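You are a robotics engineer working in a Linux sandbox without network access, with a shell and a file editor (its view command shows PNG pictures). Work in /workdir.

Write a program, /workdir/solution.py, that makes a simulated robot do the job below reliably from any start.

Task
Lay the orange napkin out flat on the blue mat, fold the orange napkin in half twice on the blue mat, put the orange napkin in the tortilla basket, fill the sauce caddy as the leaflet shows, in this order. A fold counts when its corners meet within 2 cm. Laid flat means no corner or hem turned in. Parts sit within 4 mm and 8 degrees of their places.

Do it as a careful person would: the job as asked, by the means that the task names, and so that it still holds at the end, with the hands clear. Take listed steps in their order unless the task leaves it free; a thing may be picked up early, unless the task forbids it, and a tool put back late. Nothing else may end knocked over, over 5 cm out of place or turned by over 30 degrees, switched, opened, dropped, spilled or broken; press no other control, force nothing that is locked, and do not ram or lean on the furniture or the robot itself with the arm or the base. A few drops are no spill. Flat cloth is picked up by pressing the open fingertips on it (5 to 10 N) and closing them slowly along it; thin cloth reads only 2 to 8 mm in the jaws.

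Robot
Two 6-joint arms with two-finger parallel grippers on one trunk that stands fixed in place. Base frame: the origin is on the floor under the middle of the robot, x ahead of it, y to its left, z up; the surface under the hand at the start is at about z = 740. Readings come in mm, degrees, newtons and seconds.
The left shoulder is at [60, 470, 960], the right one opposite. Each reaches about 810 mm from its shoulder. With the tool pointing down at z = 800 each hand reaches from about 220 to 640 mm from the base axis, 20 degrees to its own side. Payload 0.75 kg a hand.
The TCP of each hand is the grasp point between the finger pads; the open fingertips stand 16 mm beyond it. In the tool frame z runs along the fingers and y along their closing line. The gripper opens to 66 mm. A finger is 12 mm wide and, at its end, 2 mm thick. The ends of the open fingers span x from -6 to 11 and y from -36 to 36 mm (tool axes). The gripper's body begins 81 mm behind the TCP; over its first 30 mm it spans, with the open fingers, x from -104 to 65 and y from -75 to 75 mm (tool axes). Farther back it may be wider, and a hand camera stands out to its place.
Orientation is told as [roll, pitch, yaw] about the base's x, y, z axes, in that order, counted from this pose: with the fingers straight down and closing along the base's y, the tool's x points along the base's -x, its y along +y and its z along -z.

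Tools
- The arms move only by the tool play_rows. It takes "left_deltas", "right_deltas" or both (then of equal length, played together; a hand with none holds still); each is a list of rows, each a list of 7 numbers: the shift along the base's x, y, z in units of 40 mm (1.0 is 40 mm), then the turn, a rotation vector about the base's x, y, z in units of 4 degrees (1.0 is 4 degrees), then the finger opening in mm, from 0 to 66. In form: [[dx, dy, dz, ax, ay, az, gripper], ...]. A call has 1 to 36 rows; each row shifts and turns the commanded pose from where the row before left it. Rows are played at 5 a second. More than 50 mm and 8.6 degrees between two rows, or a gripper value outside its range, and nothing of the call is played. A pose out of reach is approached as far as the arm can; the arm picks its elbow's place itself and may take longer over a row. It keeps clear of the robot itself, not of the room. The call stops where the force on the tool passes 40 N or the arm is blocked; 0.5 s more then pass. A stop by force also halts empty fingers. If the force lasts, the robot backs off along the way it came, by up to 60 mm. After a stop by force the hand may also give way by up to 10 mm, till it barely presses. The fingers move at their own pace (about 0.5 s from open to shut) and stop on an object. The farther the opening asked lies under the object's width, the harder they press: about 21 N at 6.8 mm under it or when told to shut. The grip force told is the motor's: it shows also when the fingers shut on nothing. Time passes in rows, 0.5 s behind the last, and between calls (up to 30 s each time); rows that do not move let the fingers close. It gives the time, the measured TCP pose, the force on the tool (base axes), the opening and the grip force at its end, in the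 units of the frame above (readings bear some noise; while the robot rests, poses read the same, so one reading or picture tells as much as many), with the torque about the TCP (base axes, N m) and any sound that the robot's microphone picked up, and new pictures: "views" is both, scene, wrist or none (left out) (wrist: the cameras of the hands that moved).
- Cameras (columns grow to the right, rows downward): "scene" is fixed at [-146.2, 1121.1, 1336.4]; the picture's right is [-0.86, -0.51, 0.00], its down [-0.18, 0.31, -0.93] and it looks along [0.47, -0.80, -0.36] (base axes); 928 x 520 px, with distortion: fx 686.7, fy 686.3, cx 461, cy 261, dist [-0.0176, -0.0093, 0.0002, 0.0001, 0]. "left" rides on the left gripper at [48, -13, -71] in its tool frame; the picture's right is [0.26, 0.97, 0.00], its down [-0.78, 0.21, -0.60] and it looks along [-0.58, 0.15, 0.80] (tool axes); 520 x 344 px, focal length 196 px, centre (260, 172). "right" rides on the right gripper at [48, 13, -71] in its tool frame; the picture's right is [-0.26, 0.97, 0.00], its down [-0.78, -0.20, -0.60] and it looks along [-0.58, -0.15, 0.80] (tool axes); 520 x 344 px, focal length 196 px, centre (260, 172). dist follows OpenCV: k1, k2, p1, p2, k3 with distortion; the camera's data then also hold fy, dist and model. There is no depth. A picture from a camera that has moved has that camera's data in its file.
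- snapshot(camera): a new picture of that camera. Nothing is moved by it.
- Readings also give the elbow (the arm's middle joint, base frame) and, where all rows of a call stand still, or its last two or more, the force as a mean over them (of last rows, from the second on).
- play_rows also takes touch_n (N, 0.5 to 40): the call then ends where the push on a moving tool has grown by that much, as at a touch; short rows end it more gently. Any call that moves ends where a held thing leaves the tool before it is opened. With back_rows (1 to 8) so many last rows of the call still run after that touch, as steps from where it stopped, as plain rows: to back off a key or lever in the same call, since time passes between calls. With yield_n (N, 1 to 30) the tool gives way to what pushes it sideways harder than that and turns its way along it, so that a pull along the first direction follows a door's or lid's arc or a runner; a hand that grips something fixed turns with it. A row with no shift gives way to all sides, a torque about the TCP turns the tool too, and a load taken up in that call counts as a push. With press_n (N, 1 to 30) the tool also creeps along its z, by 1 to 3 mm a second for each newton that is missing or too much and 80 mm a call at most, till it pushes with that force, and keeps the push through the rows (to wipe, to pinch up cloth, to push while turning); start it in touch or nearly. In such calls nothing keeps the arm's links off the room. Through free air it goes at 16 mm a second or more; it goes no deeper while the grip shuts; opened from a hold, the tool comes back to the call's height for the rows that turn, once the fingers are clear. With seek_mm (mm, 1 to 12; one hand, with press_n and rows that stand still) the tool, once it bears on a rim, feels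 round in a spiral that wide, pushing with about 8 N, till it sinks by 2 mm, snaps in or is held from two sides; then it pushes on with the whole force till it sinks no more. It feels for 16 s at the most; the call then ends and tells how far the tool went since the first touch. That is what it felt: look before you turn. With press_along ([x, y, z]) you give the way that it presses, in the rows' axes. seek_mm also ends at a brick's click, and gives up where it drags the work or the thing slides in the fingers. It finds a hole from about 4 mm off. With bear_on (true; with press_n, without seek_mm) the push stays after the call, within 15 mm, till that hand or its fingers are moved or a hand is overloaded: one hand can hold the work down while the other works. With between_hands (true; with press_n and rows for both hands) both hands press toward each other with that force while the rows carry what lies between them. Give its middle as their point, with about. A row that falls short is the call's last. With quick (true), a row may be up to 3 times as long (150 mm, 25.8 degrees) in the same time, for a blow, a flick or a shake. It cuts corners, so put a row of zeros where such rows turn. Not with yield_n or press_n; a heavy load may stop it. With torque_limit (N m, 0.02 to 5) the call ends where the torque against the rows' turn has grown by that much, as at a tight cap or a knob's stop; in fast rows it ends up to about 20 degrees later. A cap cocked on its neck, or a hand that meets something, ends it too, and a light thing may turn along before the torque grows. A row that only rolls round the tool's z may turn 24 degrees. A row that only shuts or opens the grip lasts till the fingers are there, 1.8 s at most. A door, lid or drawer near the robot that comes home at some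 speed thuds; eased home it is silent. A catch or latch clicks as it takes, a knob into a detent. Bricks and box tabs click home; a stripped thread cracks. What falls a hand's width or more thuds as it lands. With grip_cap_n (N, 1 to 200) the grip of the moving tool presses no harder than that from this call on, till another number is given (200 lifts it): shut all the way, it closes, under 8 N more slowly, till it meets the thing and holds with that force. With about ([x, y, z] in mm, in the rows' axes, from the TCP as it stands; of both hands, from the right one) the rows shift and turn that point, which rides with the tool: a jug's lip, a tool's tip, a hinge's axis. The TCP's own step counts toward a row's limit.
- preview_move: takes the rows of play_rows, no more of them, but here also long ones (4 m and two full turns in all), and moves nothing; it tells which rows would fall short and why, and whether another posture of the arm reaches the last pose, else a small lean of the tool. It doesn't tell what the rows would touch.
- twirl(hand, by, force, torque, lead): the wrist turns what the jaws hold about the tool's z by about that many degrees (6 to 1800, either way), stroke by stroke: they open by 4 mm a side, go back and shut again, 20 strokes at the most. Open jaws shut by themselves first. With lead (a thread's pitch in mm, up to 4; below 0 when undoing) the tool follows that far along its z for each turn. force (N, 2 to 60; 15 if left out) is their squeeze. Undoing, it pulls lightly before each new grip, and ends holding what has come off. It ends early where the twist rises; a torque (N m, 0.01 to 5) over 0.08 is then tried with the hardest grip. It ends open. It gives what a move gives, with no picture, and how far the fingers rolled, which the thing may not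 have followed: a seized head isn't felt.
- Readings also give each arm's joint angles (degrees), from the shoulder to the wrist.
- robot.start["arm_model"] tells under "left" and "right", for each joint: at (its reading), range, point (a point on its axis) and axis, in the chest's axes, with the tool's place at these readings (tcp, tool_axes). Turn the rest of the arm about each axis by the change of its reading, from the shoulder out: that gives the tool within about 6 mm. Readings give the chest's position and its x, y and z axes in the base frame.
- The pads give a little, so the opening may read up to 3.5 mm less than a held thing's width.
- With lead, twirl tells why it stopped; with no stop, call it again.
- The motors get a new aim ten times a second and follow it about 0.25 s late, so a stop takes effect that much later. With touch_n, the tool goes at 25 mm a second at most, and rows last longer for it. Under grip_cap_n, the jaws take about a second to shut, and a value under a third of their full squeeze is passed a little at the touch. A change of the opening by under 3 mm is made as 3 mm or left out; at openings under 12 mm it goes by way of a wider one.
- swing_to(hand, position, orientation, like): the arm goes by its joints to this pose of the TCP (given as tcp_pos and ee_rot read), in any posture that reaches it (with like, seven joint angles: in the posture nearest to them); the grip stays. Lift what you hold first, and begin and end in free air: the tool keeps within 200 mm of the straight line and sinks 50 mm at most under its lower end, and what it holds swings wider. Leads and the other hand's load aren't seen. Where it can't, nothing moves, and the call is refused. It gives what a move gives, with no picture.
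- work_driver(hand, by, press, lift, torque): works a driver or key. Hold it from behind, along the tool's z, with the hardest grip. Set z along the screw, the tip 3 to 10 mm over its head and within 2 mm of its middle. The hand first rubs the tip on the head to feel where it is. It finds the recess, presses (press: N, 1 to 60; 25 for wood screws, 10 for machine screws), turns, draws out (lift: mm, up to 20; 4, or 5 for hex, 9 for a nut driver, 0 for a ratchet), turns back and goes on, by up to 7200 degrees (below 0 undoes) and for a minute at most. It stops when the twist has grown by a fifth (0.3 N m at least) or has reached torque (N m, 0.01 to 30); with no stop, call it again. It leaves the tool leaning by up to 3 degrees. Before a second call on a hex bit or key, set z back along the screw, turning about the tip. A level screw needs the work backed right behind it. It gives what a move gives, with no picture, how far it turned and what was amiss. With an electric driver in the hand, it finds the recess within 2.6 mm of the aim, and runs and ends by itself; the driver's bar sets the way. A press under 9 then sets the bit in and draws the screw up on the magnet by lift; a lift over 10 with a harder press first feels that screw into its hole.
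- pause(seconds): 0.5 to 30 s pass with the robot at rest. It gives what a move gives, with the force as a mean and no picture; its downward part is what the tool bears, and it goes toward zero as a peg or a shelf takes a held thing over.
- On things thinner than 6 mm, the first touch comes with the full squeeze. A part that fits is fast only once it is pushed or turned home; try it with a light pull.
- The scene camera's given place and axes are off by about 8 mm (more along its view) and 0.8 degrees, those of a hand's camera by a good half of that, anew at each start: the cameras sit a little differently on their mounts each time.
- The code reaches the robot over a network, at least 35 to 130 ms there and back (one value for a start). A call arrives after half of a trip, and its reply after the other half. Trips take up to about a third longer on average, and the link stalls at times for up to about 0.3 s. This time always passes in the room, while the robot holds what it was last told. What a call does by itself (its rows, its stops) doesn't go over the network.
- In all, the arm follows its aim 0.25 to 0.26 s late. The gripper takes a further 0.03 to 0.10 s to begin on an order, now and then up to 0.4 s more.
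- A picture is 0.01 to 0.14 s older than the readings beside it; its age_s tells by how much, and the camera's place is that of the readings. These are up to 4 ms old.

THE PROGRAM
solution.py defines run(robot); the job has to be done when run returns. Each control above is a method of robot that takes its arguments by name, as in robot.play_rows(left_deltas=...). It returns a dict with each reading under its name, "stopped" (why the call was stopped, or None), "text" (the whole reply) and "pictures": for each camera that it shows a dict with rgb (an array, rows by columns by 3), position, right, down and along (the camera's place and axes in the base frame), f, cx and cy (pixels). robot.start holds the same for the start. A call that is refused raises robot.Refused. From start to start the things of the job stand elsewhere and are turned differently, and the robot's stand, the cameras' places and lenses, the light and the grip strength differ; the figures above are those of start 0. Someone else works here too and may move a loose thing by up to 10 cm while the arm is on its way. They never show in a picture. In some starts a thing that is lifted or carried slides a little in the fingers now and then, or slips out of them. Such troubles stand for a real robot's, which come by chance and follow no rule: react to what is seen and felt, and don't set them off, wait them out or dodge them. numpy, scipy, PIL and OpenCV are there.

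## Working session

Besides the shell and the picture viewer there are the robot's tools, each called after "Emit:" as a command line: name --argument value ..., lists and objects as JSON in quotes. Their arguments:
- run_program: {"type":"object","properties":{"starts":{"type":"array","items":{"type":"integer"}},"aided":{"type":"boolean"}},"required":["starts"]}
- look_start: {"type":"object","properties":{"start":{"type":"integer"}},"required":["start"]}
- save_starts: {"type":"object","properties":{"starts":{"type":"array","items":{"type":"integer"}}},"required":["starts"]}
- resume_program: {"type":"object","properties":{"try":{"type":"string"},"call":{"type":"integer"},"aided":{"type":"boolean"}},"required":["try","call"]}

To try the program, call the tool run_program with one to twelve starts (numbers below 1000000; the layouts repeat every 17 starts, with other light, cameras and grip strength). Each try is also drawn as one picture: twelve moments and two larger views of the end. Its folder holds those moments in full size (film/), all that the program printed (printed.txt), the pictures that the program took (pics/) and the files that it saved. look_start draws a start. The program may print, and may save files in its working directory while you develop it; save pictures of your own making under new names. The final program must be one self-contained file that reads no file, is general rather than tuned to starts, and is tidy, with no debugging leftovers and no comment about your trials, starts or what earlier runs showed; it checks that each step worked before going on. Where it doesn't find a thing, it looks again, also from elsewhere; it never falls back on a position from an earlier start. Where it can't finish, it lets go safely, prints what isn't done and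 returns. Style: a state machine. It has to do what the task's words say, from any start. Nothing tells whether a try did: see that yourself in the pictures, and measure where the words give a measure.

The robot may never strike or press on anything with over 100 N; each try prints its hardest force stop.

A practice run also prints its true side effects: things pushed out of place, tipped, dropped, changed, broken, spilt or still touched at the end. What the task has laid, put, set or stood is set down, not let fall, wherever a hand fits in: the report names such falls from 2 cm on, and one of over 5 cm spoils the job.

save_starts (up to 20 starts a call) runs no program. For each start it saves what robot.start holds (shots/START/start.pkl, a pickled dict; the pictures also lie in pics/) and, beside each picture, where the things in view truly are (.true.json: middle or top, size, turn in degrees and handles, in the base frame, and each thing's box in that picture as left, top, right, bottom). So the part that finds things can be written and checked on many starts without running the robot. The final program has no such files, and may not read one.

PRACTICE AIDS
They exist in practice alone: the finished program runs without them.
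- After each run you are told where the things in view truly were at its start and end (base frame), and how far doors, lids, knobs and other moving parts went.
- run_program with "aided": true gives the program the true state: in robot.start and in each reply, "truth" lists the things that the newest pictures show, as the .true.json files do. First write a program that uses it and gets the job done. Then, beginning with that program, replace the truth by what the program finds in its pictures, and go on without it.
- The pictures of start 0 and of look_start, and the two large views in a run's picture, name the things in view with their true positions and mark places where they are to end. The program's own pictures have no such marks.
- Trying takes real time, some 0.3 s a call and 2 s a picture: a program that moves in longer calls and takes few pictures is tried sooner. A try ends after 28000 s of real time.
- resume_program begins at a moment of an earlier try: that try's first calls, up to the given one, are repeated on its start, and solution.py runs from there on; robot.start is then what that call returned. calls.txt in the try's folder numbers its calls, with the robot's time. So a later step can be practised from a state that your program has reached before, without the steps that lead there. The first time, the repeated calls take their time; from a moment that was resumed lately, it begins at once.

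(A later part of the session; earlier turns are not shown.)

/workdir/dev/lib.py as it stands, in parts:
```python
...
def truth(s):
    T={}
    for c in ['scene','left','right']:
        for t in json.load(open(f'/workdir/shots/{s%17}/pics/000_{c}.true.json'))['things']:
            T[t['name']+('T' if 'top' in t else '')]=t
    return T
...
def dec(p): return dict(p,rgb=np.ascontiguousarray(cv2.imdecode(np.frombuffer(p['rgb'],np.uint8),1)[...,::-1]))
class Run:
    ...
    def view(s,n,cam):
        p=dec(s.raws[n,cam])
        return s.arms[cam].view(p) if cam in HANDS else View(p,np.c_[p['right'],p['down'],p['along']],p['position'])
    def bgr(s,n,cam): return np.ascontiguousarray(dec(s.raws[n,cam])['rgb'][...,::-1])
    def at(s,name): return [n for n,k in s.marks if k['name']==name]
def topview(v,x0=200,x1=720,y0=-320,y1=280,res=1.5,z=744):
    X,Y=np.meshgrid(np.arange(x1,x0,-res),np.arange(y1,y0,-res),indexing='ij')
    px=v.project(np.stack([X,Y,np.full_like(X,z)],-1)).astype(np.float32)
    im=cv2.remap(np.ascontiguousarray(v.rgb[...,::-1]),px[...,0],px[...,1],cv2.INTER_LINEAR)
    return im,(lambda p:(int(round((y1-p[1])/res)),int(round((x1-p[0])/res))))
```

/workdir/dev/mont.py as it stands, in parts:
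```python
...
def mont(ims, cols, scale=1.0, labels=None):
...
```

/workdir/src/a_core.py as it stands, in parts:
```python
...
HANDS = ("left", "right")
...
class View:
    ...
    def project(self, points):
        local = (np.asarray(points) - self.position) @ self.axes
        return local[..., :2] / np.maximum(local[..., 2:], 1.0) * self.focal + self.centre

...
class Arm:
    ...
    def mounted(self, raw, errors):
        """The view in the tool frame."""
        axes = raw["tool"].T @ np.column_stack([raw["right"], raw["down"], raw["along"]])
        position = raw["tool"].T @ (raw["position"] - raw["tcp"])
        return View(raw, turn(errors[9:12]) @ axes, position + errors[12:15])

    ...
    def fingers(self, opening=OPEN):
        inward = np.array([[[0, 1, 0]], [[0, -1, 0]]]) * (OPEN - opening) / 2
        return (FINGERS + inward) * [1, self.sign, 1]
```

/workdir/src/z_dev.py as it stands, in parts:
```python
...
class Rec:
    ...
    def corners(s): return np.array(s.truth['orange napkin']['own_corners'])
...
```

```bash
cd /workdir; cat src/b_calib.py src/c_rig.py
```

```text
# ---------------------------------------------------------------- calibration

def smooth(rgb, sigma=0.8):
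    return cv2.GaussianBlur(rgb.astype(np.float32), (0, 0), sigma)


def is_mat(image):
    red, green, blue = np.moveaxis(image, -1, 0)
    return (blue - green > 0.13 * blue) & (blue - red > 0.3 * blue) & (blue > 35)


def is_table(image):
    red, green, blue = np.moveaxis(image, -1, 0)
    return (green > 1.05 * red) & (green > 1.04 * blue) & (green > 40)


def mat_border(rgb):
    """Sub-pixel points on the border between the mat and the table."""
    image = smooth(rgb)
    mat, table = is_mat(image), is_table(image)
    tint = image[..., 2] - image[..., 1]
    outlines = cv2.findContours(mat.astype(np.uint8), cv2.RETR_EXTERNAL, cv2.CHAIN_APPROX_NONE)[0]
    outlines = [c[::3, 0] for c in outlines if cv2.contourArea(c) > 1200]
    if not outlines:
        return np.zeros((0, 2))
    points = np.vstack(outlines)
    slope_y, slope_x = np.gradient(cv2.GaussianBlur(tint, (0, 0), 1.5))
    outward = -np.stack([slope_x, slope_y], -1)[points[:, 1], points[:, 0]]
    outward /= norm(outward)[:, None] + 1e-9
    steps = np.linspace(-5, 5, 21)
    lines = points[:, None] + steps[:, None] * outward[:, None]
    good = np.all((lines > 1) & (lines < np.array(rgb.shape[1::-1]) - 2), axis=(1, 2))
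    good &= (sample(mat * 1.0, lines[:, 0]) > 0.9) & (sample(table * 1.0, lines[:, -1]) > 0.9)
    profile = sample(tint, lines[good])
    inner, outer = profile[:, :3].mean(1, keepdims=True), profile[:, -3:].mean(1, keepdims=True)
    offset = np.trapezoid((profile - outer) / (inner - outer), steps, axis=1) - 5
    return points[good] + offset[:, None] * outward[good]


def mat_distance(points, mat):
    """Signed distance from the mat's border; `mat` is x, y and turn."""
    beyond = np.abs((points - mat[:2]) @ turn2(mat[2])) - (MAT_HALF - 10)
    return norm(np.maximum(beyond, 0)) + np.minimum(beyond.max(-1), 0) - 10


def finger_probes(corners):
    """Points on the outline's edges (pixels), their outward normals and their edges' numbers."""
    shares = [np.linspace(0.1, 0.95, 14), np.linspace(0.3, 0.7, 4), np.linspace(0.05, 0.9, 14)]
    points, normals, edges = [], [], []
    for finger, edge in itertools.product(range(2), range(3)):
        a, b = corners[finger, edge:edge + 2]
        normal = unit(across(b - a))
        normal *= np.sign(normal @ (a - corners[finger].mean(0)))
        points.append(a + shares[edge][:, None] * (b - a))
        normals += [normal] * len(shares[edge])
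        edges += [(finger, edge)] * len(shares[edge])
    return np.vstack(points), np.array(normals), np.array(edges)


def finger_misses(arm, raw, errors, found):
    points, edges = found
    corners = arm.mounted(raw, errors).project(arm.fingers())
    a, b = corners[edges[:, 0], edges[:, 1]], corners[edges[:, 0], edges[:, 1] + 1]
    return ((points - a) * across((b - a).T).T).sum(1) / norm(b - a)


def find_fingers(arm, raws):
    """Fit the camera's seat on the hand to the open fingers; gives the outline points used."""
    # The fingers are what stays dark in every picture.
    grey = smooth(np.mean([raw["rgb"].mean(2) for raw in raws], 0), 0.7)
    colour = smooth(np.mean([np.ptp(smooth(raw["rgb"]), axis=2) for raw in raws], 0), 0.7)
    image = grey + 2 * colour
    seat = arm.mounted(raws[0], arm.errors)
    probes, normals, _ = finger_probes(seat.project(arm.fingers()))
    fingers = arm.fingers()
    shares = np.linspace(0.1, 0.9, 6)[:, None, None, None]
    solid = (fingers[:, :3] + shares * np.diff(fingers, axis=1)).reshape(-1, 3)
    sides = np.tile(normals[[0, 14, 18, 32, 46, 50]], (len(shares), 1))
    grid = np.array(list(itertools.product(np.arange(-16, 16.1, 1.6), repeat=3)))
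    pixels = seat.project(solid - grid[:, None])
    outer, inner = sample(image, pixels + 4 * sides), sample(image, pixels - 3 * sides)
    arm.errors[12:15] = grid[np.clip((outer - inner) / (outer + inner), -0.1, 0.3).sum(1).argmax()]
    for reach in (7, 4, 3):
        probes, normals, edges = finger_probes(arm.mounted(raws[0], arm.errors).project(fingers))
        steps = np.arange(-reach, reach + 0.1, 0.25)
        profile = sample(grey if reach == 3 else image,
                         probes[:, None] + steps[:, None] * normals[:, None])
        rise = profile[:, 8:] - profile[:, :-8]
        weight = np.maximum(rise - 0.6 * rise.max(1, keepdims=True), 0) + 1e-9
        offset = (weight * steps[4:-4]).sum(1) / weight.sum(1)
        clear = rise.max(1) > 8
        found = (probes + offset[:, None] * normals)[clear], edges[clear]

        def misses(seat_errors):
            errors = np.r_[np.zeros(9), seat_errors]
            return np.r_[finger_misses(arm, raws[0], errors, found) / 0.7,
                         seat_errors / Arm.SPREAD[9:]]

        arm.errors[9:] = least_squares(misses, arm.errors[9:], loss="soft_l1").x
    return found


def calibrate(arms, raws):
    """Fit both arms' errors and the mat's place; gives the mat and the typical miss in pixels."""
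    outlines = {side: find_fingers(arms[side], raws[side]) for side in HANDS}
    borders = {side: [mat_border(raw["rgb"]) for raw in raws[side]] for side in HANDS}
    seen = [arms[side].view(raw).on_plane(border, MAT_Z)
            for side in HANDS for raw, border in zip(raws[side], borders[side])]
    seen = np.vstack(seen)
    seen = seen[norm(seen - np.median(seen, 0)) < 450] if len(seen) else seen
    if len(seen) < 200:
        return None, np.inf
    mat = np.r_[np.percentile(seen, [4, 96], axis=0).mean(0), 0.0]

    def border_misses(side, errors, mat):
        parts = []
        for raw, border in zip(raws[side], borders[side]):
            view = arms[side].view(raw, errors)
            spots = [view.on_plane(border + step, MAT_Z) for step in ([0, 0], [1, 0], [0, 1])]
            here, right, below = (mat_distance(spot, mat) for spot in spots)
            parts.append(here / np.maximum(np.hypot(right - here, below - here), 0.3))
        return np.concatenate(parts)

    def arm_misses(side, values):
        errors = values[:15]
        return np.r_[border_misses(side, errors, values[15:]),
                     finger_misses(arms[side], raws[side][0], errors, outlines[side]) * 2]

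    # Gauss-Newton steps under a robust weight that narrows.
    values = np.r_[arms["left"].errors, arms["right"].errors, mat]
    prior = 0.5 / np.r_[Arm.SPREAD, Arm.SPREAD, np.inf, np.inf, 3.0]
    for width in (20, 12, 6, 3, 1.5, 0.8, 0.5, 0.5):
        normal, gradient = np.diag(prior ** 2), prior ** 2 * values
        for number, side in enumerate(HANDS):
            own = np.r_[15 * number:15 * number + 15, 30:33]
            misses = arm_misses(side, values[own])
            jacobian = np.column_stack([(arm_misses(side, values[own] + step) - misses) / 0.01
                                        for step in 0.01 * np.eye(18)])
            weight = 1 / (1 + (misses / width) ** 2)
            normal[np.ix_(own, own)] += jacobian.T @ (weight[:, None] * jacobian)
            gradient[own] += jacobian.T @ (weight * misses)
        values = values - np.linalg.solve(normal, gradient)
    arms["left"].errors, arms["right"].errors, mat = values[:15], values[15:30], values[30:]
    return mat, max(np.median(np.abs(border_misses(s, arms[s].errors, mat))) for s in HANDS)


# ---------------------------------------------------------------- both arms

def pose(tip=None, axes=None, grip=None, pace=45.0):
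    """A waypoint of the fingertips; what is left out stays. `pace` is in mm a row."""
    return tip, axes, grip, pace


class Rig:
    """Moves the arms to true poses and takes pictures."""

    def __init__(self, robot):
        self.robot = robot
        self.arms = {side: Arm(side, robot.start) for side in HANDS}
        self.reply = robot.start

    def tip(self, side):
        return self.arms[side].pose()[1]

    def axes(self, side):
        return self.arms[side].pose()[0]

    def play(self, rows, **options):
        """Play rows in as many calls as they need; gives why they stopped early, or None."""
        views = options.pop("views", None)
        total = len(next(iter(rows.values())))
        for first in range(0, total, 36):
            part = {side + "_deltas": np.array(r[first:first + 36], float).tolist()
                    for side, r in rows.items()}
            if views and first + 36 >= total:
                part["views"] = views
            self.reply = self.robot.play_rows(**part, **options)
            for side, arm in self.arms.items():
                arm.note(self.reply)
                if side in rows:
                    arm.grip = float(part[side + "_deltas"][-1][6])
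            if self.reply["stopped"]:
                break
        return self.reply["stopped"]

    def move(self, ways, rest=0, **options):
        """Go through each hand's waypoints, the hands keeping step."""
        ways = {s: way if isinstance(way, list) else [way] for s, way in ways.items()}
        count = max(map(len, ways.values()))
        legs = {side: self.legs(self.arms[side], way + [pose()] * (count - len(way)))
                for side, way in ways.items()}
        rows = {side: [] for side in ways}
        for number in range(count):
            steps = int(np.ceil(max(legs[side][number][2] for side in ways)))
            shares = [1 / steps] * steps
            if number == count - 1 and max(norm(legs[s][number][0][:3]) for s in ways) > steps / 3:
                shares[-1:] = [0.68 / steps, 0.32 / steps]
            for side in ways:
                step, grip, _ = legs[side][number]
                rows[side] += [[*step * share, grip] for share in shares]
        for side in ways:
            rows[side] += [[0] * 6 + [rows[side][-1][6]]] * rest
        return self.play(rows, **options)

    @staticmethod
    def legs(arm, way):
        """For each waypoint: the step in the rows' units, the grip and the rows needed."""
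        (axes, tip), grip = arm.pose(), arm.grip
        read_axes, read_tcp, joints = arm.read_axes, arm.read_tcp, arm.joints
        legs = []
        for new_tip, new_axes, new_grip, pace in way:
            grip = grip if new_grip is None else new_grip
            step = np.zeros(6)
            if new_tip is not None or new_axes is not None:
                tip = tip if new_tip is None else np.asarray(new_tip, float)
                axes = axes if new_axes is None else new_axes
                to_axes, to_tcp, joints = arm.reading_for(axes, tip, joints)
                step = np.r_[(to_tcp - read_tcp) / 40, turn_of(to_axes @ read_axes.T) / 4]
                read_axes, read_tcp = to_axes, to_tcp
            legs.append((step, grip, max(norm(step[:3]) * 40 / pace, norm(step[3:]) / 2.1, 1)))
        return legs

    def settle(self, goals, within=2.0, tries=2):
        """Take up what the soft joints left of a move; goals are (tip, axes) for each hand."""
        for _ in range(tries):
            off = {s: pose(*goal, pace=6) for s, goal in goals.items()
                   if norm(goal[0] - self.tip(s)) > within}
            if not off:
                break
            self.move(off)

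    def picture(self, side):
        """The newest picture of a hand's camera, with the readings."""
        pictures = self.reply.get("pictures") or {}
        if side not in pictures:
            pictures = self.robot.snapshot(camera=side)["pictures"]
            self.reply = dict(self.reply, pictures={**(self.reply.get("pictures") or {}), **pictures})
        return self.arms[side].raw(pictures[side])

    def view(self, side):
        return self.arms[side].view(self.picture(side))

    def look(self, ways):
        """Move, come to rest and give the views of the hands that moved."""
        self.move(ways, rest=2, views="wrist")
        return [self.view(side) for side in ways]

    def leaning(self, side, tip, heading=None, tilt=0.0, grip=None, pace=45.0):
        """A waypoint with the least lean that reaches it."""
        arm = self.arms[side]
        axes = arm.reaching(tip, heading, tilt)
        if axes is None:
            axes = arm.reaching(tip)
        if axes is None:
            raise Trouble(f"the {side} hand cannot reach {np.round(tip)}")
        return pose(tip, axes, grip, pace)


# Left-hand poses (x, y, z, heading, tilt) for the calibration; the right hand mirrors them.
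SURVEY = {
    "left": [(330, 150, 960, -45, -10), (400, 140, 890, -92, 0), (400, 110, 880, -52, 28),
             (290, 150, 830, -48, 10), (300, 110, 1030, -5, -15), (520, 200, 960, -100, 5)],
    "right": [(330, -200, 960, 45, -10), (400, -200, 900, 92, 0), (400, -170, 900, 52, 28),
              (300, -170, 900, 40, 5), (300, -150, 1030, 5, -15), (540, -420, 980, 110, 15)]}


def survey(rig, lift=0.0):
    """Photograph the mat from several postures and calibrate the arms; gives the mat's place."""
    raws = {side: [] for side in HANDS}
    for stops in zip(*(SURVEY[side] for side in HANDS)):
        rig.look({side: pose([x, y, z + lift], tool(heading, tilt), OPEN)
                  for side, (x, y, z, heading, tilt) in zip(HANDS, stops)})
        for side in HANDS:
            raws[side].append(rig.picture(side))
    for arm in rig.arms.values():
        arm.errors = np.zeros(15)
    mat, miss = calibrate(rig.arms, raws)
    return mat if miss < 1.0 else None
```

```bash
cd /workdir; cat src/z_dev.py dev/build.sh dev/lib.py dev/mont.py dev/e1.py; ls runs
```

```text
# ======== development harness ========
import pickle, os, time, sys, re, traceback
class Rec:
    def __init__(s, robot):
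        s._r=robot; s.start=robot.start; s.Refused=robot.Refused; s.truth={}; s.n=0; s.f=open('log.pkl','wb'); s.txt=open('dev.txt','w',buffering=1); s.t=0
        s.num=int(re.search(r'start(\d+)',os.getcwd()).group(1)); s.keep('start',{},robot.start)
    def keep(s,name,k,r):
        for t in r.get('truth',[]) or []: s.truth[t['name']+('T' if 'top' in t else '')]=t
        q=dict(r); q['pictures']={c:dict(p,rgb=cv2.imencode('.png',p['rgb'])[1].tobytes() if False else cv2.imencode('.jpg',p['rgb'][...,::-1],[cv2.IMWRITE_JPEG_QUALITY,98,cv2.IMWRITE_JPEG_SAMPLING_FACTOR,cv2.IMWRITE_JPEG_SAMPLING_FACTOR_444])[1].tobytes()) for c,p in (r.get('pictures') or {}).items()}
        s.put(name,k,q)
    def put(s,name,k,q): pickle.dump((s.n,name,k,q),s.f); s.f.flush()
    def say(s,*a): print(*a,file=s.txt)
    def mark(s,name,**k): s.put('mark',dict(k,name=name),{}); s.say('==',name,{a:(np.round(b,1).tolist() if isinstance(b,(np.ndarray,float)) else b) for a,b in k.items() if not a.startswith('_')})
    def corners(s): return np.array(s.truth['orange napkin']['own_corners'])
    def __getattr__(s,name):
        def f(**k):
            t=time.time(); r=getattr(s._r,name)(**k); s.n+=1; s.keep(name,k,r); s.t=r.get('t') or s.t
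            n=[x for x in r.get('truth',[]) or [] if 'napkin' in x['name']]
            s.say(s.n,name[:5],'w%.0f'%(time.time()-t),'t',r.get('t'),{a:b for a,b in k.items() if 'deltas' not in a and a!='views'} or '',r.get('stopped') or '',
                  *['%s %s %s F%s w%s'%(h[0],np.round(r[h+'_tcp_pos']).astype(int),np.round(r[h+'_ee_rot']).astype(int),np.round(r[h+'_force']).astype(int),r[h+'_gripper_width']) for h in HANDS if h+'_deltas' in k and h+'_tcp_pos' in r],
                  'C %s %s'%(str(np.array(n[0]['own_corners'],int).tolist()).replace(' ',''),n[0]['lies_open']) if n else '', r.get('sound') or '')
            return r
        return f
#!/bin/bash
# build.sh [experiment file] : dev build;  build.sh final : clean build
cd /workdir
if [ "$1" == final ]; then cat src/[a-y]_*.py > solution.py; else cat src/[a-y]_*.py src/z_dev.py $1 > solution.py; fi
python3 -m py_compile solution.py && wc -l solution.py
import glob, pickle, json, sys, os
def load(pat='/workdir/src/[a-y]_*.py'):
    g={}
    for f in sorted(glob.glob(pat)): exec(compile(open(f).read(),f,'exec'),g)
    return g
globals().update({k:v for k,v in load().items() if not k.startswith('__')})
sys.path.insert(0,'/workdir/dev')
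from mont import mont
np.set_printoptions(precision=1,suppress=True,linewidth=200)
def start_of(s): return pickle.load(open(f'/workdir/shots/{s}/start.pkl','rb'))
def truth(s):
    T={}
    for c in ['scene','left','right']:
        for t in json.load(open(f'/workdir/shots/{s%17}/pics/000_{c}.true.json'))['things']:
            T[t['name']+('T' if 'top' in t else '')]=t
    return T
def read_log(d):
    f=open(glob.glob(f'/workdir/runs/{d}')[0]+'/log.pkl','rb'); L=[]
    while True:
        try: L.append(pickle.load(f))
        except Exception: return L
def dec(p): return dict(p,rgb=np.ascontiguousarray(cv2.imdecode(np.frombuffer(p['rgb'],np.uint8),1)[...,::-1]))
class Run:
    "replays a log: views[(call,cam)], marks"
    def __init__(s,d):
        s.dir=glob.glob(f'/workdir/runs/{d}')[0]; s.L=read_log(d); s.num=int(s.dir.split('start')[1].split('_')[0]); s.marks=[(n,k) for n,name,k,r in s.L if name=='mark']
        cal=[k for n,k in s.marks if '_arms' in k]
        st=s.L[0][3]
        if 'arm_model' not in st: st=start_of(s.num%17)
        s.arms={h:Arm(h,st) for h in HANDS}
        if cal:
            for h in HANDS: s.arms[h].errors=cal[-1]['_arms'][h]
            s.mat=cal[-1]['mat']
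        s.raws={}; s.corners={}; s.replies={}; s.poses={}; c=None
        for n,name,k,r in s.L:
            if name=='mark': continue
            s.replies[n]=r
            if 'left_tcp_pos' in r:
                for a in s.arms.values(): a.note(r)
            s.poses[n]={h:a.pose() for h,a in s.arms.items()}
            for t in r.get('truth') or []:
                if 'napkin' in t['name']: c=np.array(t['own_corners'])
            s.corners[n]=c
            for cam,p in r['pictures'].items(): s.raws[n,cam]=s.arms[cam].raw(p) if cam in HANDS else p
    def view(s,n,cam):
        p=dec(s.raws[n,cam])
        return s.arms[cam].view(p) if cam in HANDS else View(p,np.c_[p['right'],p['down'],p['along']],p['position'])
    def bgr(s,n,cam): return np.ascontiguousarray(dec(s.raws[n,cam])['rgb'][...,::-1])
    def at(s,name): return [n for n,k in s.marks if k['name']==name]
def topview(v,x0=200,x1=720,y0=-320,y1=280,res=1.5,z=744):
    X,Y=np.meshgrid(np.arange(x1,x0,-res),np.arange(y1,y0,-res),indexing='ij')
    px=v.project(np.stack([X,Y,np.full_like(X,z)],-1)).astype(np.float32)
    im=cv2.remap(np.ascontiguousarray(v.rgb[...,::-1]),px[...,0],px[...,1],cv2.INTER_LINEAR)
    return im,(lambda p:(int(round((y1-p[1])/res)),int(round((x1-p[0])/res))))
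import sys, cv2, numpy as np
def mont(ims, cols, scale=1.0, labels=None):
    h=max(i.shape[0] for i in ims); w=max(i.shape[1] for i in ims)
    rows=(len(ims)+cols-1)//cols
    out=np.zeros((rows*h,cols*w,3),np.uint8)
    for k,i in enumerate(ims):
        i=i.copy()
        if i.ndim==2: i=cv2.cvtColor(i,cv2.COLOR_GRAY2BGR)
        if labels: cv2.putText(i,str(labels[k]),(3,16),0,0.55,(0,0,0),3); cv2.putText(i,str(labels[k]),(3,16),0,0.55,(0,255,255),1)
        out[k//cols*h:k//cols*h+i.shape[0],k%cols*w:k%cols*w+i.shape[1]]=i
    if scale!=1: out=cv2.resize(out,None,fx=scale,fy=scale,interpolation=cv2.INTER_AREA if scale<1 else cv2.INTER_CUBIC)
    return out
if __name__=='__main__':
    out,cols,scale=sys.argv[1],int(sys.argv[2]),float(sys.argv[3])
    fs=sys.argv[4:]
    cv2.imwrite(out,mont([cv2.imread(f) for f in fs],cols,scale,['/'.join(f.split('/')[-3::2])[-28:] for f in fs]))
def pinch(rig,goals,opening=40,force=6):
    "goals: {side:(xy,heading,z)}"
    G={s:(at(xy,z),rig.arms[s].reaching(at(xy,z),h)) for s,(xy,h,z) in goals.items()}
    rig.move({s:[rig.leaning(s,t+[0,0,70],goals[s][1],grip=opening),pose(t+[0,0,12],a,pace=25)] for s,(t,a) in G.items()})
    rig.move({s:pose(t+[0,0,2],a,pace=6) for s,(t,a) in G.items()},views='wrist')
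    rig.play({s:[[0]*6+[g] for g in [opening]*3+list(np.linspace(opening,0,6)[1:])+[0]] for s in G},press_n=force,press_along=[0,0,-1],views='wrist')
    rig.robot.say('   pinched at',{s:(rig.tip(s)-G[s][0]).round(1) for s in G})
def near_heading(arm,xy,h):
    o=arm.outward(xy); return o+wrap(h-o,180)
def run(robot):
    robot=Rec(robot); rig=Rig(robot); v=robot.num
    mat=survey(rig); robot.mark('cal',mat=mat,_arms={h:a.errors for h,a in rig.arms.items()})
    L,R=rig.arms['left'],rig.arms['right']
    rig.look({'left':rig.leaning('left',[560,330,900],tilt=-10),'right':rig.leaning('right',[330,-250,1000],50,30)})
    c=robot.corners(); mid=np.array(robot.truth['orange napkin']['centre'])
    k=max(range(4),key=lambda i:norm(c[i,:2]-mid[:2])-3*(c[i,2]-741)); d=unit(mid[:2]-c[k,:2]); xy=c[k,:2]+24*d
    h=near_heading(L,xy,bearing(d)+(90 if v%2 else 0))
    if L.reaching(at(xy,741),h) is None or abs(wrap(h-L.outward(xy)))>70: h=L.outward(xy)+np.clip(wrap(h-L.outward(xy)),-55,55)
    robot.mark('pick',k=k,h=h,d=bearing(d))
    pinch(rig,{'left':(xy,h,742)})
    x0,y0=mat[:2]
    start,end={0:([x0+10,y0-60],[x0-10,y0+200]),1:([x0+140,y0+110],[x0-130,y0-50]),2:([x0-130,y0+20],[x0+170,y0+120])}[v%3]
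    rig.move({'left':[rig.leaning('left',at(xy*.9,950),h,20),rig.leaning('left',[480,220,1200],None,45)]},rest=1)
    rig.look({'right':rig.leaning('right',[380,-150,1020],70,55)}); robot.snapshot(camera='scene'); robot.mark('hang')
    c=robot.corners(); size=norm(c[k]-c[(k+2)%4])/2**.5; robot.say('size',size,c,rig.tip('left'))
    drop=rig.tip('left')[2]-c[:,2].min()
    start,end=np.array(start),np.array(end)
    rig.move({'right':rig.leaning('right',[330,-330,1020],50,10),'left':[rig.leaning('left',at(start,742+drop),None,45)]+[rig.leaning('left',at(start+(end-start)*u,742+z),None,20,pace=35) for u,z in((.3,drop*.7),(.7,drop*.35),(1,90))]})
    rig.look({'right':rig.leaning('right',[x0-70,y0-170,1040],50,-5)}); robot.snapshot(camera='scene'); robot.mark('laid')
    c=robot.corners(); A,C=c[k,:2],c[(k+2)%4,:2]; u=unit(C-A)
    j=max([(k+1)%4,(k+3)%4],key=lambda j:abs((c[j,:2]-A)@across(u))-(c[j,2]-742)*2)
    d=unit(unit(A-c[j,:2])+unit(C-c[j,:2])); xy=c[j,:2]+24*d; h=near_heading(R,xy,bearing(d)+(90 if v%2 else 0))
    h=R.outward(xy)+np.clip(wrap(h-R.outward(xy)),-30,30)
    robot.mark('pick2',j=j,h=h,d=bearing(d))
    if norm(xy-rig.tip('left')[:2])<170 or R.reaching(at(xy,742),h) is None: return
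    pinch(rig,{'right':(xy,h,743)})
    half=(size-34)/2
    def both(x,z,half,tilt,pace=40): return {s:rig.leaning(s,[x,y0+a.sign*half,z],-a.sign*35,tilt,pace=pace) for s,a in rig.arms.items()}
    def seq(*w): return {s:[x[s] for x in w] for s in HANDS}
    rig.move(seq({s:rig.leaning(s,rig.tip(s)*[1,1,0]+[0,0,950],None,20) for s in HANDS},both(x0,1090,half-30,30),both(x0,1090,half,30,15)),rest=1,views='both'); robot.mark('spread')
    if (v//2)%2: rig.move(seq(both(x0+size/2-10,742+size,half,30),both(x0+size/4,742+size*.62,half,20,35),both(x0-size/4,742+size*.15,half,10,35),both(x0-half,750,half,10,25)),views='both')
    else: rig.move(seq(both(x0-size/2,742+size,half,10),both(x0-size/4,742+size*.62,half,10,35),both(x0+size/4,742+size*.15,half,10,35),both(x0+half,750,half,10,25)),views='both')
    robot.mark('down')
    rig.move({s:[pose(grip=40),pose(),pose(rig.tip(s)+[0,0,40],pace=20)] for s in HANDS})
    rig.look({s:rig.leaning(s,[x0-90,y0+a.sign*160,1030],-a.sign*50,-5,OPEN) for s,a in rig.arms.items()}); robot.snapshot(camera='scene'); robot.mark('end')
002_start0
003_start1
003_start13
003_start7
003_start9
004_start0
004_start1
004_start10
004_start11
004_start2
004_start3
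004_start4
004_start5
004_start8
004_start9
```

```bash
cd /workdir; ls runs/004_start9 runs/004_start9/film | head -60; cat runs/004_start9/dev.txt | cut -c1-260; ls start0 start0/pics; cat start0/pics/000_scene.true.json 2>/dev/null | head -c 3000; cat shots/0/pics/000_scene.true.json | head -c 5000
```

```text
runs/004_start9:
calls.txt
dev.txt
film
film.png
log.pkl
pics
printed.txt
solution.py

runs/004_start9/film:
00_0s.png
01_7s.png
02_15s.png
03_35s.png
04_41s.png
05_41s.png
06_48s.png
07_48s.png
08_54s.png
09_62s.png
10_67s.png
11_67s.png
1 play_ w6 t 2.4   l [332 144 974] [ -1  11 -45] F[ 4 -4  0] w66.0 r [ 335 -198  978] [ 1 10 44] F[-1 -2  1] w66.0 C [[525,366,755],[542,254,742],[633,287,770],[664,394,741]] 0.32 
2 play_ w5 t 4.8   l [400 138 913] [ -1  -1 -92] F[0 0 1] w66.0 r [ 397 -194  917] [ 0  0 93] F[0 0 2] w66.0 C [[525,366,755],[542,254,742],[633,287,770],[664,394,741]] 0.32 
3 play_ w5 t 6.9   l [399 118 885] [  0 -27 -52] F[ 4 -3 -1] w66.0 r [ 401 -178  907] [  0 -26  52] F[4 3 0] w66.0 C [[525,366,755],[542,254,742],[633,287,770],[664,394,741]] 0.32 
4 play_ w5 t 8.7   l [290 149 852] [  1 -10 -48] F[ 3 -4 -2] w66.0 r [ 300 -170  918] [-1 -5 40] F[ 0 -1 -1] w66.0 C [[525,366,755],[542,254,742],[633,287,770],[664,394,741]] 0.32 
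5 play_ w5 t 11.1   l [ 306  106 1046] [ 1 14 -6] F[-4  6 -3] w66.0 r [ 307 -144 1048] [-1 14  5] F[-3 -4 -2] w66.0 C [[525,366,755],[542,254,742],[633,287,770],[664,394,741]] 0.32 
6 play_ w9 t 15.1   l [520 197 973] [  -2   -5 -100] F[ 3 -2  1] w66.0 r [ 539 -420  995] [  2 -16 109] F[-7  1 -2] w66.0 C [[525,366,755],[542,254,742],[633,287,770],[664,394,741]] 0.32 
== cal {'mat': [434.0, -25.0, -0.2]}
7 play_ w7 t 19.5   l [570 328 913] [  4  11 -16] F[-9  3 -1] w66.0 r [ 330 -252 1016] [ -2 -29  48] F[3 2 1] w66.0 C [[525,366,755],[542,254,742],[633,287,770],[664,394,741]] 0.32 
== pick {'k': 3, 'h': -38.2, 'd': -128.2}
8 play_ w3 t 21.7   l [654 377 764] [  2  -2 -38] F[-6  2  1] w40.1 C [[525,366,755],[542,254,742],[633,287,770],[664,394,741]] 0.32 
9 play_ w5 t 22.6   l [656 375 757] [  3  -2 -39] F[-9  2  2] w40.1 C [[525,366,755],[542,254,742],[633,287,770],[665,394,741]] 0.32 
10 play_ w81 t 35.2 {'press_n': 6, 'press_along': [0, 0, -1]}  l [660 372 757] [  3  -2 -40] F[3 0 8] w2.0 C [[525,366,755],[542,254,742],[633,287,770],[657,376,743]] 0.32 
   pinched at {'left': array([ 4.8, -1.8,  3.2])}
11 play_ w25 t 38.6   l [ 489  220 1199] [  4 -43 -33] F[ 0  1 -2] w2.0 C [[475,221,923],[489,210,821],[538,214,939],[495,221,1185]] 0.13 
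12 play_ w15 t 40.6   r [ 364 -152 1023] [  3 -54  66] F[-4 -1  0] w66.0 C [[482,228,923],[512,224,821],[530,198,942],[494,221,1186]] 0.12 
13 snaps w5 t None {'camera': 'scene'}  C [[480,229,924],[511,221,821],[531,199,942],[494,221,1186]] 0.12 
== hang {}
size 258.3737602776257 [[ 480.  229.  924.]
 [ 511.  221.  821.]
 [ 531.  199.  942.]
 [ 494.  221. 1186.]] [ 486.81154542  218.96294292 1185.18499019]
14 play_ w41 t 45.6   l [419 170 851] [  2 -21 -42] F[ 3 -3 -3] w2.0 r [ 336 -329 1034] [-3 -9 47] F[ 0  0 -2] w66.0 C [[422,-48,743],[484,-89,754],[524,8,743],[422,177,837]] 0.36 
15 play_ w14 t 47.5   r [ 370 -191 1057] [-5  3 44] F[-4 -5 -3] w66.0 C [[423,-48,743],[484,-89,754],[524,8,743],[422,177,837]] 0.36 
16 snaps w4 t None {'camera': 'scene'}  C [[423,-48,743],[484,-89,754],[524,8,743],[422,177,837]] 0.36 
== laid {}
== pick2 {'j': 2, 'h': 77.3, 'd': -175.6}
17 play_ w24 t 50.8   r [494  11 766] [ -2 -19  74] F[-6 -6  2] w40.1 C [[425,-44,743],[486,-86,749],[524,8,745],[422,178,837]] 0.37 
18 play_ w8 t 51.8   r [496  14 761] [ -2 -19  74] F[-7 -7  2] w40.1 C [[426,-43,743],[487,-86,745],[523,9,743],[422,178,837]] 0.37 
19 play_ w23 t 54.1 {'press_n': 6, 'press_along': [0, 0, -1]}  r [493  22 760] [ -2 -20  75] F[2 4 9] w1.7 C [[435,-38,744],[485,-73,744],[523,10,745],[422,178,837]] 0.36 
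   pinched at {'right': array([-1.5,  7.4,  2.1])}
20 play_ w37 t 57.5   l [ 443   78 1101] [  3 -31 -36] F[ 4 -6  2] w2.0 r [ 432 -130 1096] [ -2 -30  32] F[2 3 0] w1.7 C [[488,107,818],[424,-149,791],[398,-167,1072],[446,82,1086]] 0.09 
== spread {}
21 play_ w42 t 61.8   l [541  88 769] [  2 -11 -37] F[-7  4  2] w2.0 r [ 536 -128  774] [ -2 -12  32] F[-5 -2  2] w1.7 C [[317,107,743],[329,-147,743],[527,-180,774],[541,93,756]] 0.77 
== down {}
22 play_ w13 t 63.9   l [542  94 790] [  3  -9 -37] F[-1  0 -2] w39.8 r [ 535 -134  795] [ -2 -10  32] F[ 1  1 -2] w39.8 C [[317,107,743],[329,-147,743],[558,-187,743],[553,98,744]] 0.81 
23 play_ w6 t 66.6   l [ 368  123 1055] [  3   4 -49] F[ 1  0 -2] w66.0 r [ 362 -175 1056] [-4  2 44] F[ 1  0 -2] w65.6 C [[317,107,743],[329,-147,743],[558,-187,743],[553,98,744]] 0.81 
24 snaps w2 t None {'camera': 'scene'}  C [[317,107,743],[329,-147,743],[558,-187,743],[553,98,744]] 0.81 
== end {}
start0:
pics

start0/pics:
000_left.json
000_left.png
000_right.json
000_right.png
000_scene.json
000_scene.png
{"time_s": 0.0, "things": [{"name": "orange napkin", "centre": [616.0, 375.0, 756.0], "corners": [[562.0, 455.0, 754.0], [517.0, 399.0, 744.0], [633.0, 275.0, 747.0], [736.0, 383.0, 749.0]], "top_z": 792.0, "own_corners": [[530.0, 439.0, 758.0], [594.0, 327.0, 742.0], [627.0, 339.0, 783.0], [661.0, 456.0, 741.0]], "lies_open": 0.29, "box": [232, 344, 337, 403]}, {"name": "blue mat", "top": [435.0, -25.0, 742.0], "size": [400.0, 380.0], "yaw": -90.0}, {"name": "tortilla basket", "top": [364.0, 324.0, 745.0], "size": [210.0, 210.0], "yaw": -99.0}, {"name": "sauce caddy", "centre": [503.0, -440.0, 770.0], "size": [196.0, 128.0, 60.0], "yaw": -93.0, "tilt": 0, "foot_top_z": [740.0, 800.0], "box": [506, 218, 566, 265]}, {"name": "red sauce bottle",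 "centre": [370.0, -510.0, 801.0], "size": [36.0, 36.0, 122.0], "yaw": -91.0, "tilt": 0, "foot_top_z": [740.0, 862.0]}, {"name": "green sauce bottle", "centre": [376.0, -275.0, 801.0], "size": [36.0, 36.0, 122.0], "yaw": -39.0, "tilt": 0, "foot_top_z": [740.0, 862.0], "box": [560, 228, 572, 282]}, {"name": "yellow sauce bottle", "centre": [331.0, -442.0, 801.0], "size": [36.0, 36.0, 122.0], "yaw": -48.0, "tilt": 0, "foot_top_z": [740.0, 862.0], "box": [610, 212, 619, 259]}, {"name": "salt shaker", "centre": [441.0, -279.0, 774.0], "size": [36.0, 36.0, 68.0], "yaw": 178.0, "tilt": 0, "foot_top_z": [740.0, 808.0], "box": [535, 245, 551, 276]}, {"name": "pepper shaker", "centre": [265.0, -353.0, 774.0], "size": [36.0, 36.0, 68.0], "yaw": -121.0, "tilt": 0, "foot_top_z": [740.0, 808.0], "box": [617, 248, 635, 279]}, {"name": "chili shaker", "centre": [279.0, -272.0, 774.0], "size": [36.0, 36.0, 68.0], "yaw": -51.0, "tilt": 0, "foot_top_z": [740.0, 808.0], "box": [612, 259, 619, 290]}, {"name": "tortilla basket", "centre": [364.0, 324.0, 757.0], "size": [220.0, 220.0, 35.0], "yaw": -99.0, "tilt": 0, "foot_top_z": [740.0, 775.0], "box": [341, 343, 527, 460]}]}
```

View /workdir/start0/pics/000_scene.png

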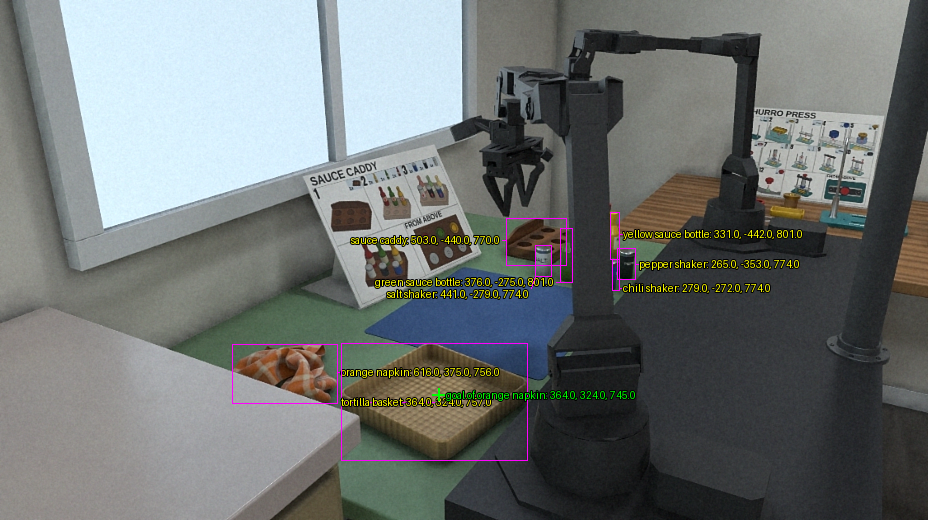

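View /workdir/runs/004_start9/film.png

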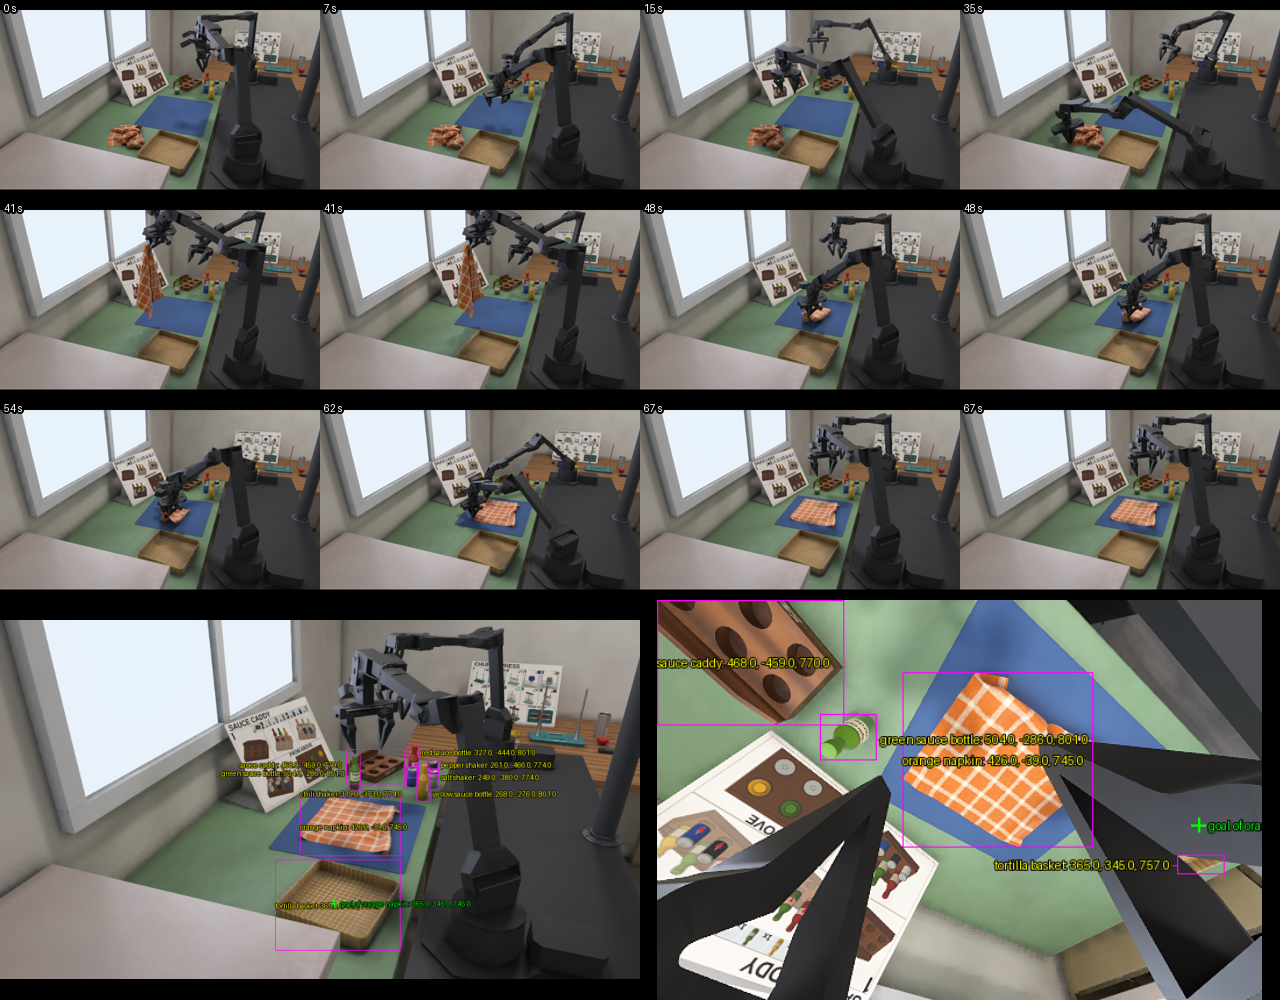

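```bash
cd /workdir; cat > dev/t4.py <<'E'
exec(open('/workdir/dev/lib.py').read())
ims=[]
for s in (9,8):
    r=Run(f'004_start{s}')
    ks=[k for k in r.raws if k[1] in HANDS][-2:]
    for k in ks:
        ims.append(r.bgr(*k))
    for k in ks:
        ims.append(cv2.resize(topview(r.view(*k))[0],(400,344)))
cv2.imwrite('tmp/a.png',mont(ims,4))
E
python3 dev/t4.py
```

```text
(no output)
```

View /workdir/tmp/a.png

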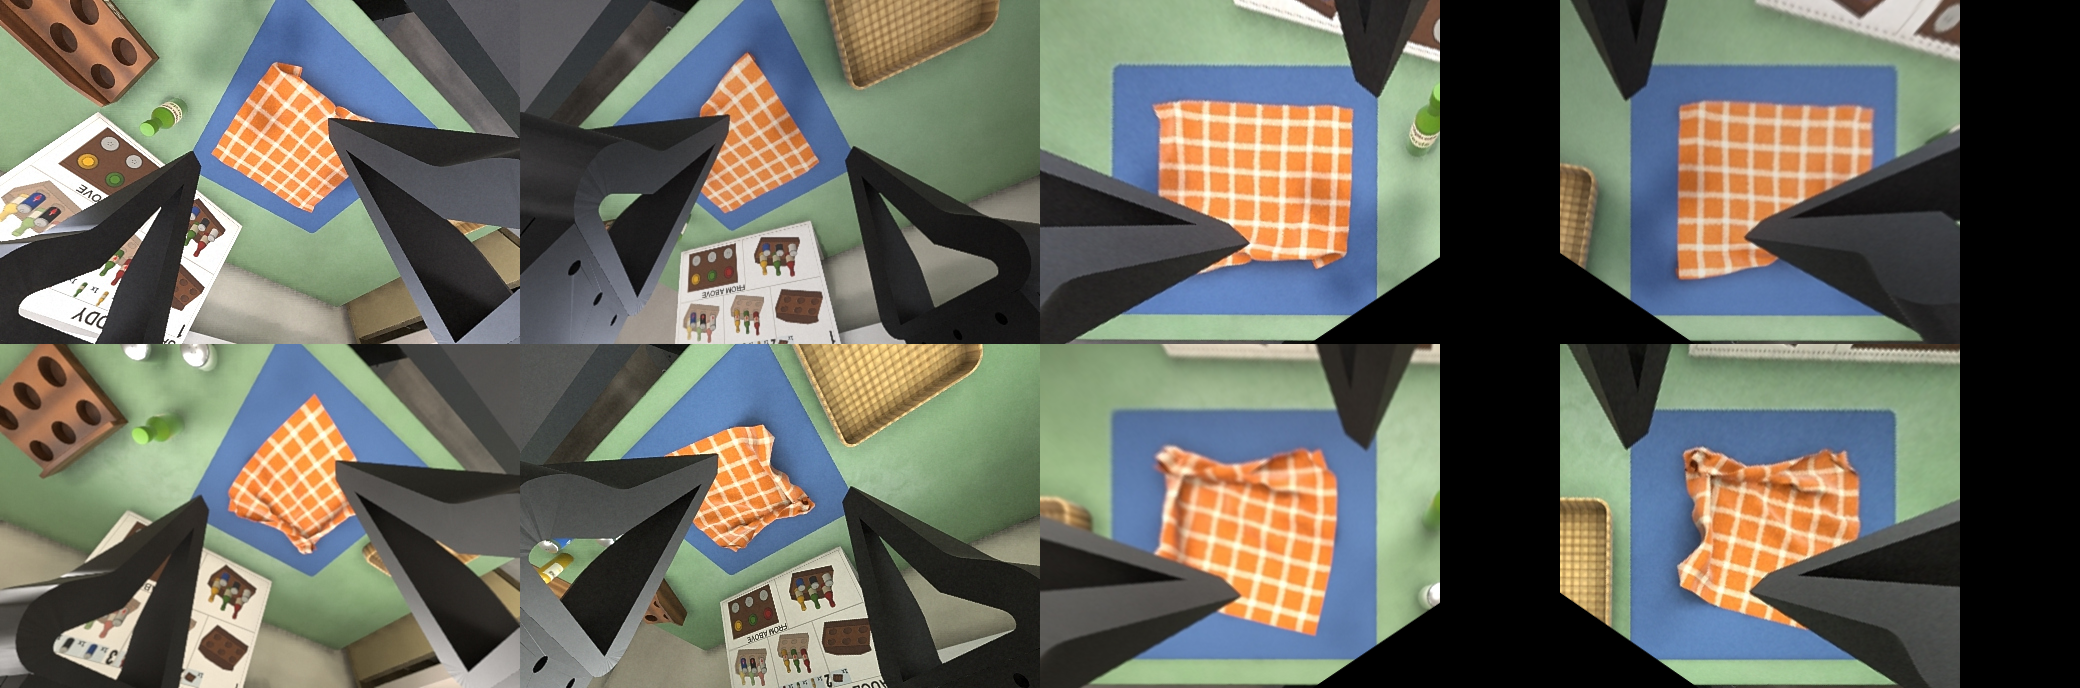

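```bash
cd /workdir; cat > dev/t4.py <<'E'
exec(open('/workdir/dev/lib.py').read())
ims=[];lab=[]
for s in (0,1,2,3,4,5,8,9,10,11):
    r=Run(f'004_start{s}')
    n=r.at('laid')
    if not n: continue
    ks=[k for k in r.raws if k[1]=='right' and k[0]<=n[0]][-1:]
    for k in ks:
        im,f=topview(r.view(*k),x0=220,x1=680,y0=-260,y1=260,res=1.3)
        for c in r.corners[k[0]]: cv2.circle(im,f(c),4,(0,0,255),1)
        ims.append(im); lab.append(s)
cv2.imwrite('tmp/a.png',mont(ims,5,1,lab))
for s in range(17):
    T=truth(s); m=T['blue matT']['top']
    lf=[t for k,t in T.items() if 'leaf' in k.lower()]
    print(s,m[:2],[(t['centre'],t['size'],t['yaw']) for t in lf], sorted([(int(t['centre'][1]-m[1]),int(t['centre'][0]-m[0])) for k,t in T.items() if 'bottle' in k])[-2:],sorted([(int(t['centre'][1]-m[1]),int(t['centre'][0]-m[0])) for k,t in T.items() if 'shaker' in k])[-1:])
E
python3 dev/t4.py
```

```text
0 [435.0, -25.0] [] [(-417, -104), (-250, -59)] [(-247, -156)]
1 [435.0, -25.0] [] [(-431, -4), (-396, -131)] [(-255, -130)]
2 [435.0, -25.0] [] [(-434, -136), (-390, -56)] [(-255, -81)]
3 [435.0, -25.0] [] [(-450, -95), (-344, -36)] [(-300, -111)]
4 [435.0, -25.0] [([789.0, -250.0, 873.0], [420.0, 193.0, 265.0], -86.0)] [(-381, -62), (-290, -190)] [(-293, -48)]
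5 [435.0, -25.0] [] [(-413, -177), (-279, -40)] [(-252, -132)]
6 [485.0, -75.0] [] [(-278, -74), (-230, -1)] [(-278, -151)]
7 [485.0, -75.0] [] [(-373, -165), (-310, -66)] [(-245, -155)]
8 [435.0, -25.0] [] [(-426, -52), (-285, 22)] [(-280, -96)]
9 [435.0, -25.0] [] [(-261, 69), (-251, -167)] [(-348, -116)]
10 [435.0, -25.0] [([794.0, -191.0, 873.0], [420.0, 193.0, 265.0], -88.0)] [(-409, -99), (-396, -41)] [(-273, 49)]
11 [435.0, -25.0] [] [(-349, -179), (-283, -69)] [(-274, -158)]
12 [435.0, -75.0] [([763.0, -178.0, 873.0], [420.0, 193.0, 265.0], -93.0)] [(-286, -156), (-279, -86)] [(-223, -149)]
13 [435.0, -25.0] [([780.0, -271.0, 873.0], [420.0, 193.0, 265.0], -90.0)] [(-324, -90), (-278, -163)] [(-299, -24)]
14 [435.0, -25.0] [([802.0, -230.0, 873.0], [420.0, 193.0, 265.0], -90.0)] [(-384, 14), (-299, -34)] [(-283, -89)]
15 [435.0, -25.0] [] [(-308, -65), (-299, 107)] [(-271, 24)]
16 [435.0, -25.0] [] [(-347, 18), (-277, 27)] [(-246, -173)]
```

View /workdir/tmp/a.png

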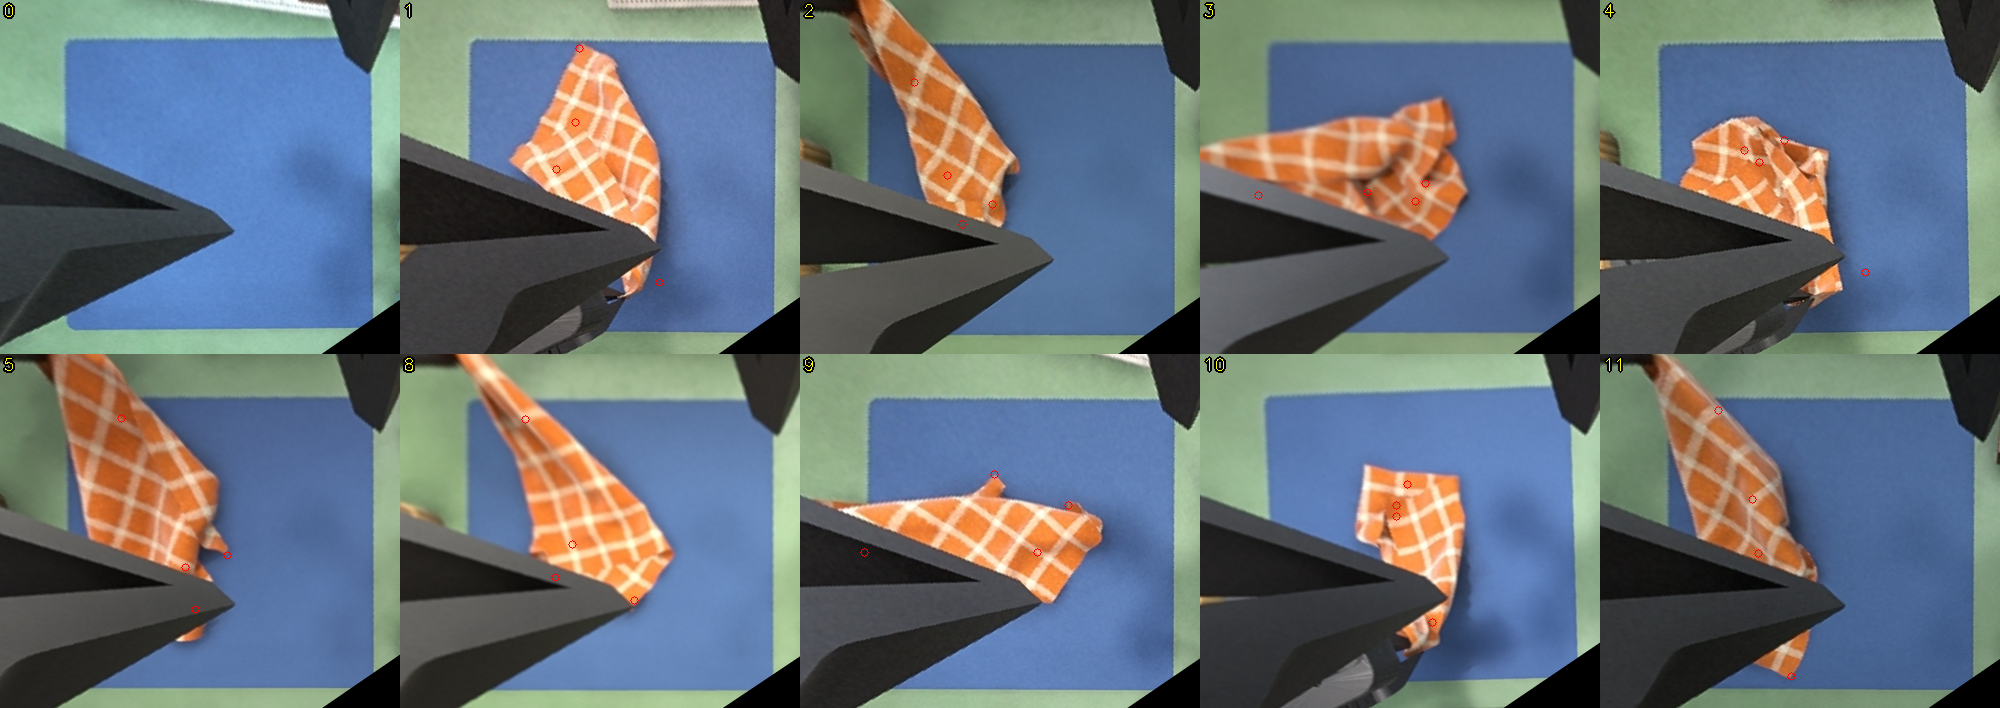

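```bash
cd /workdir; cat > dev/t5.py <<'E'
exec(open('/workdir/dev/lib.py').read())
r=Run('004_start9')
# overlay finger mask on real pics
ims=[]
for s in (9,8):
  r=Run(f'004_start{s}')
  for k in [k for k in r.raws if k[1] in HANDS][-2:]:
    a=r.arms[k[1]]; raw=dec(r.raws[k]); v=a.mounted(raw,a.errors); im=r.bgr(*k)
    F=a.fingers(); 
    for f in F:
        ext=np.array([f[1]+(f[0]-f[1])*1.25,f[1],f[2],f[2]+(f[3]-f[2])*1.0])
        p=v.project(f); 
        q=np.array([p[1]+(p[0]-p[1])*4,p[1],p[2],p[2]+(p[3]-p[2])*6])
        cv2.polylines(im,[q.astype(np.int32)],False,(0,0,255),1)
    ims.append(im)
cv2.imwrite('tmp/a.png',mont(ims,2,1.4))
E
python3 dev/t5.py
```

```text
(no output)
```

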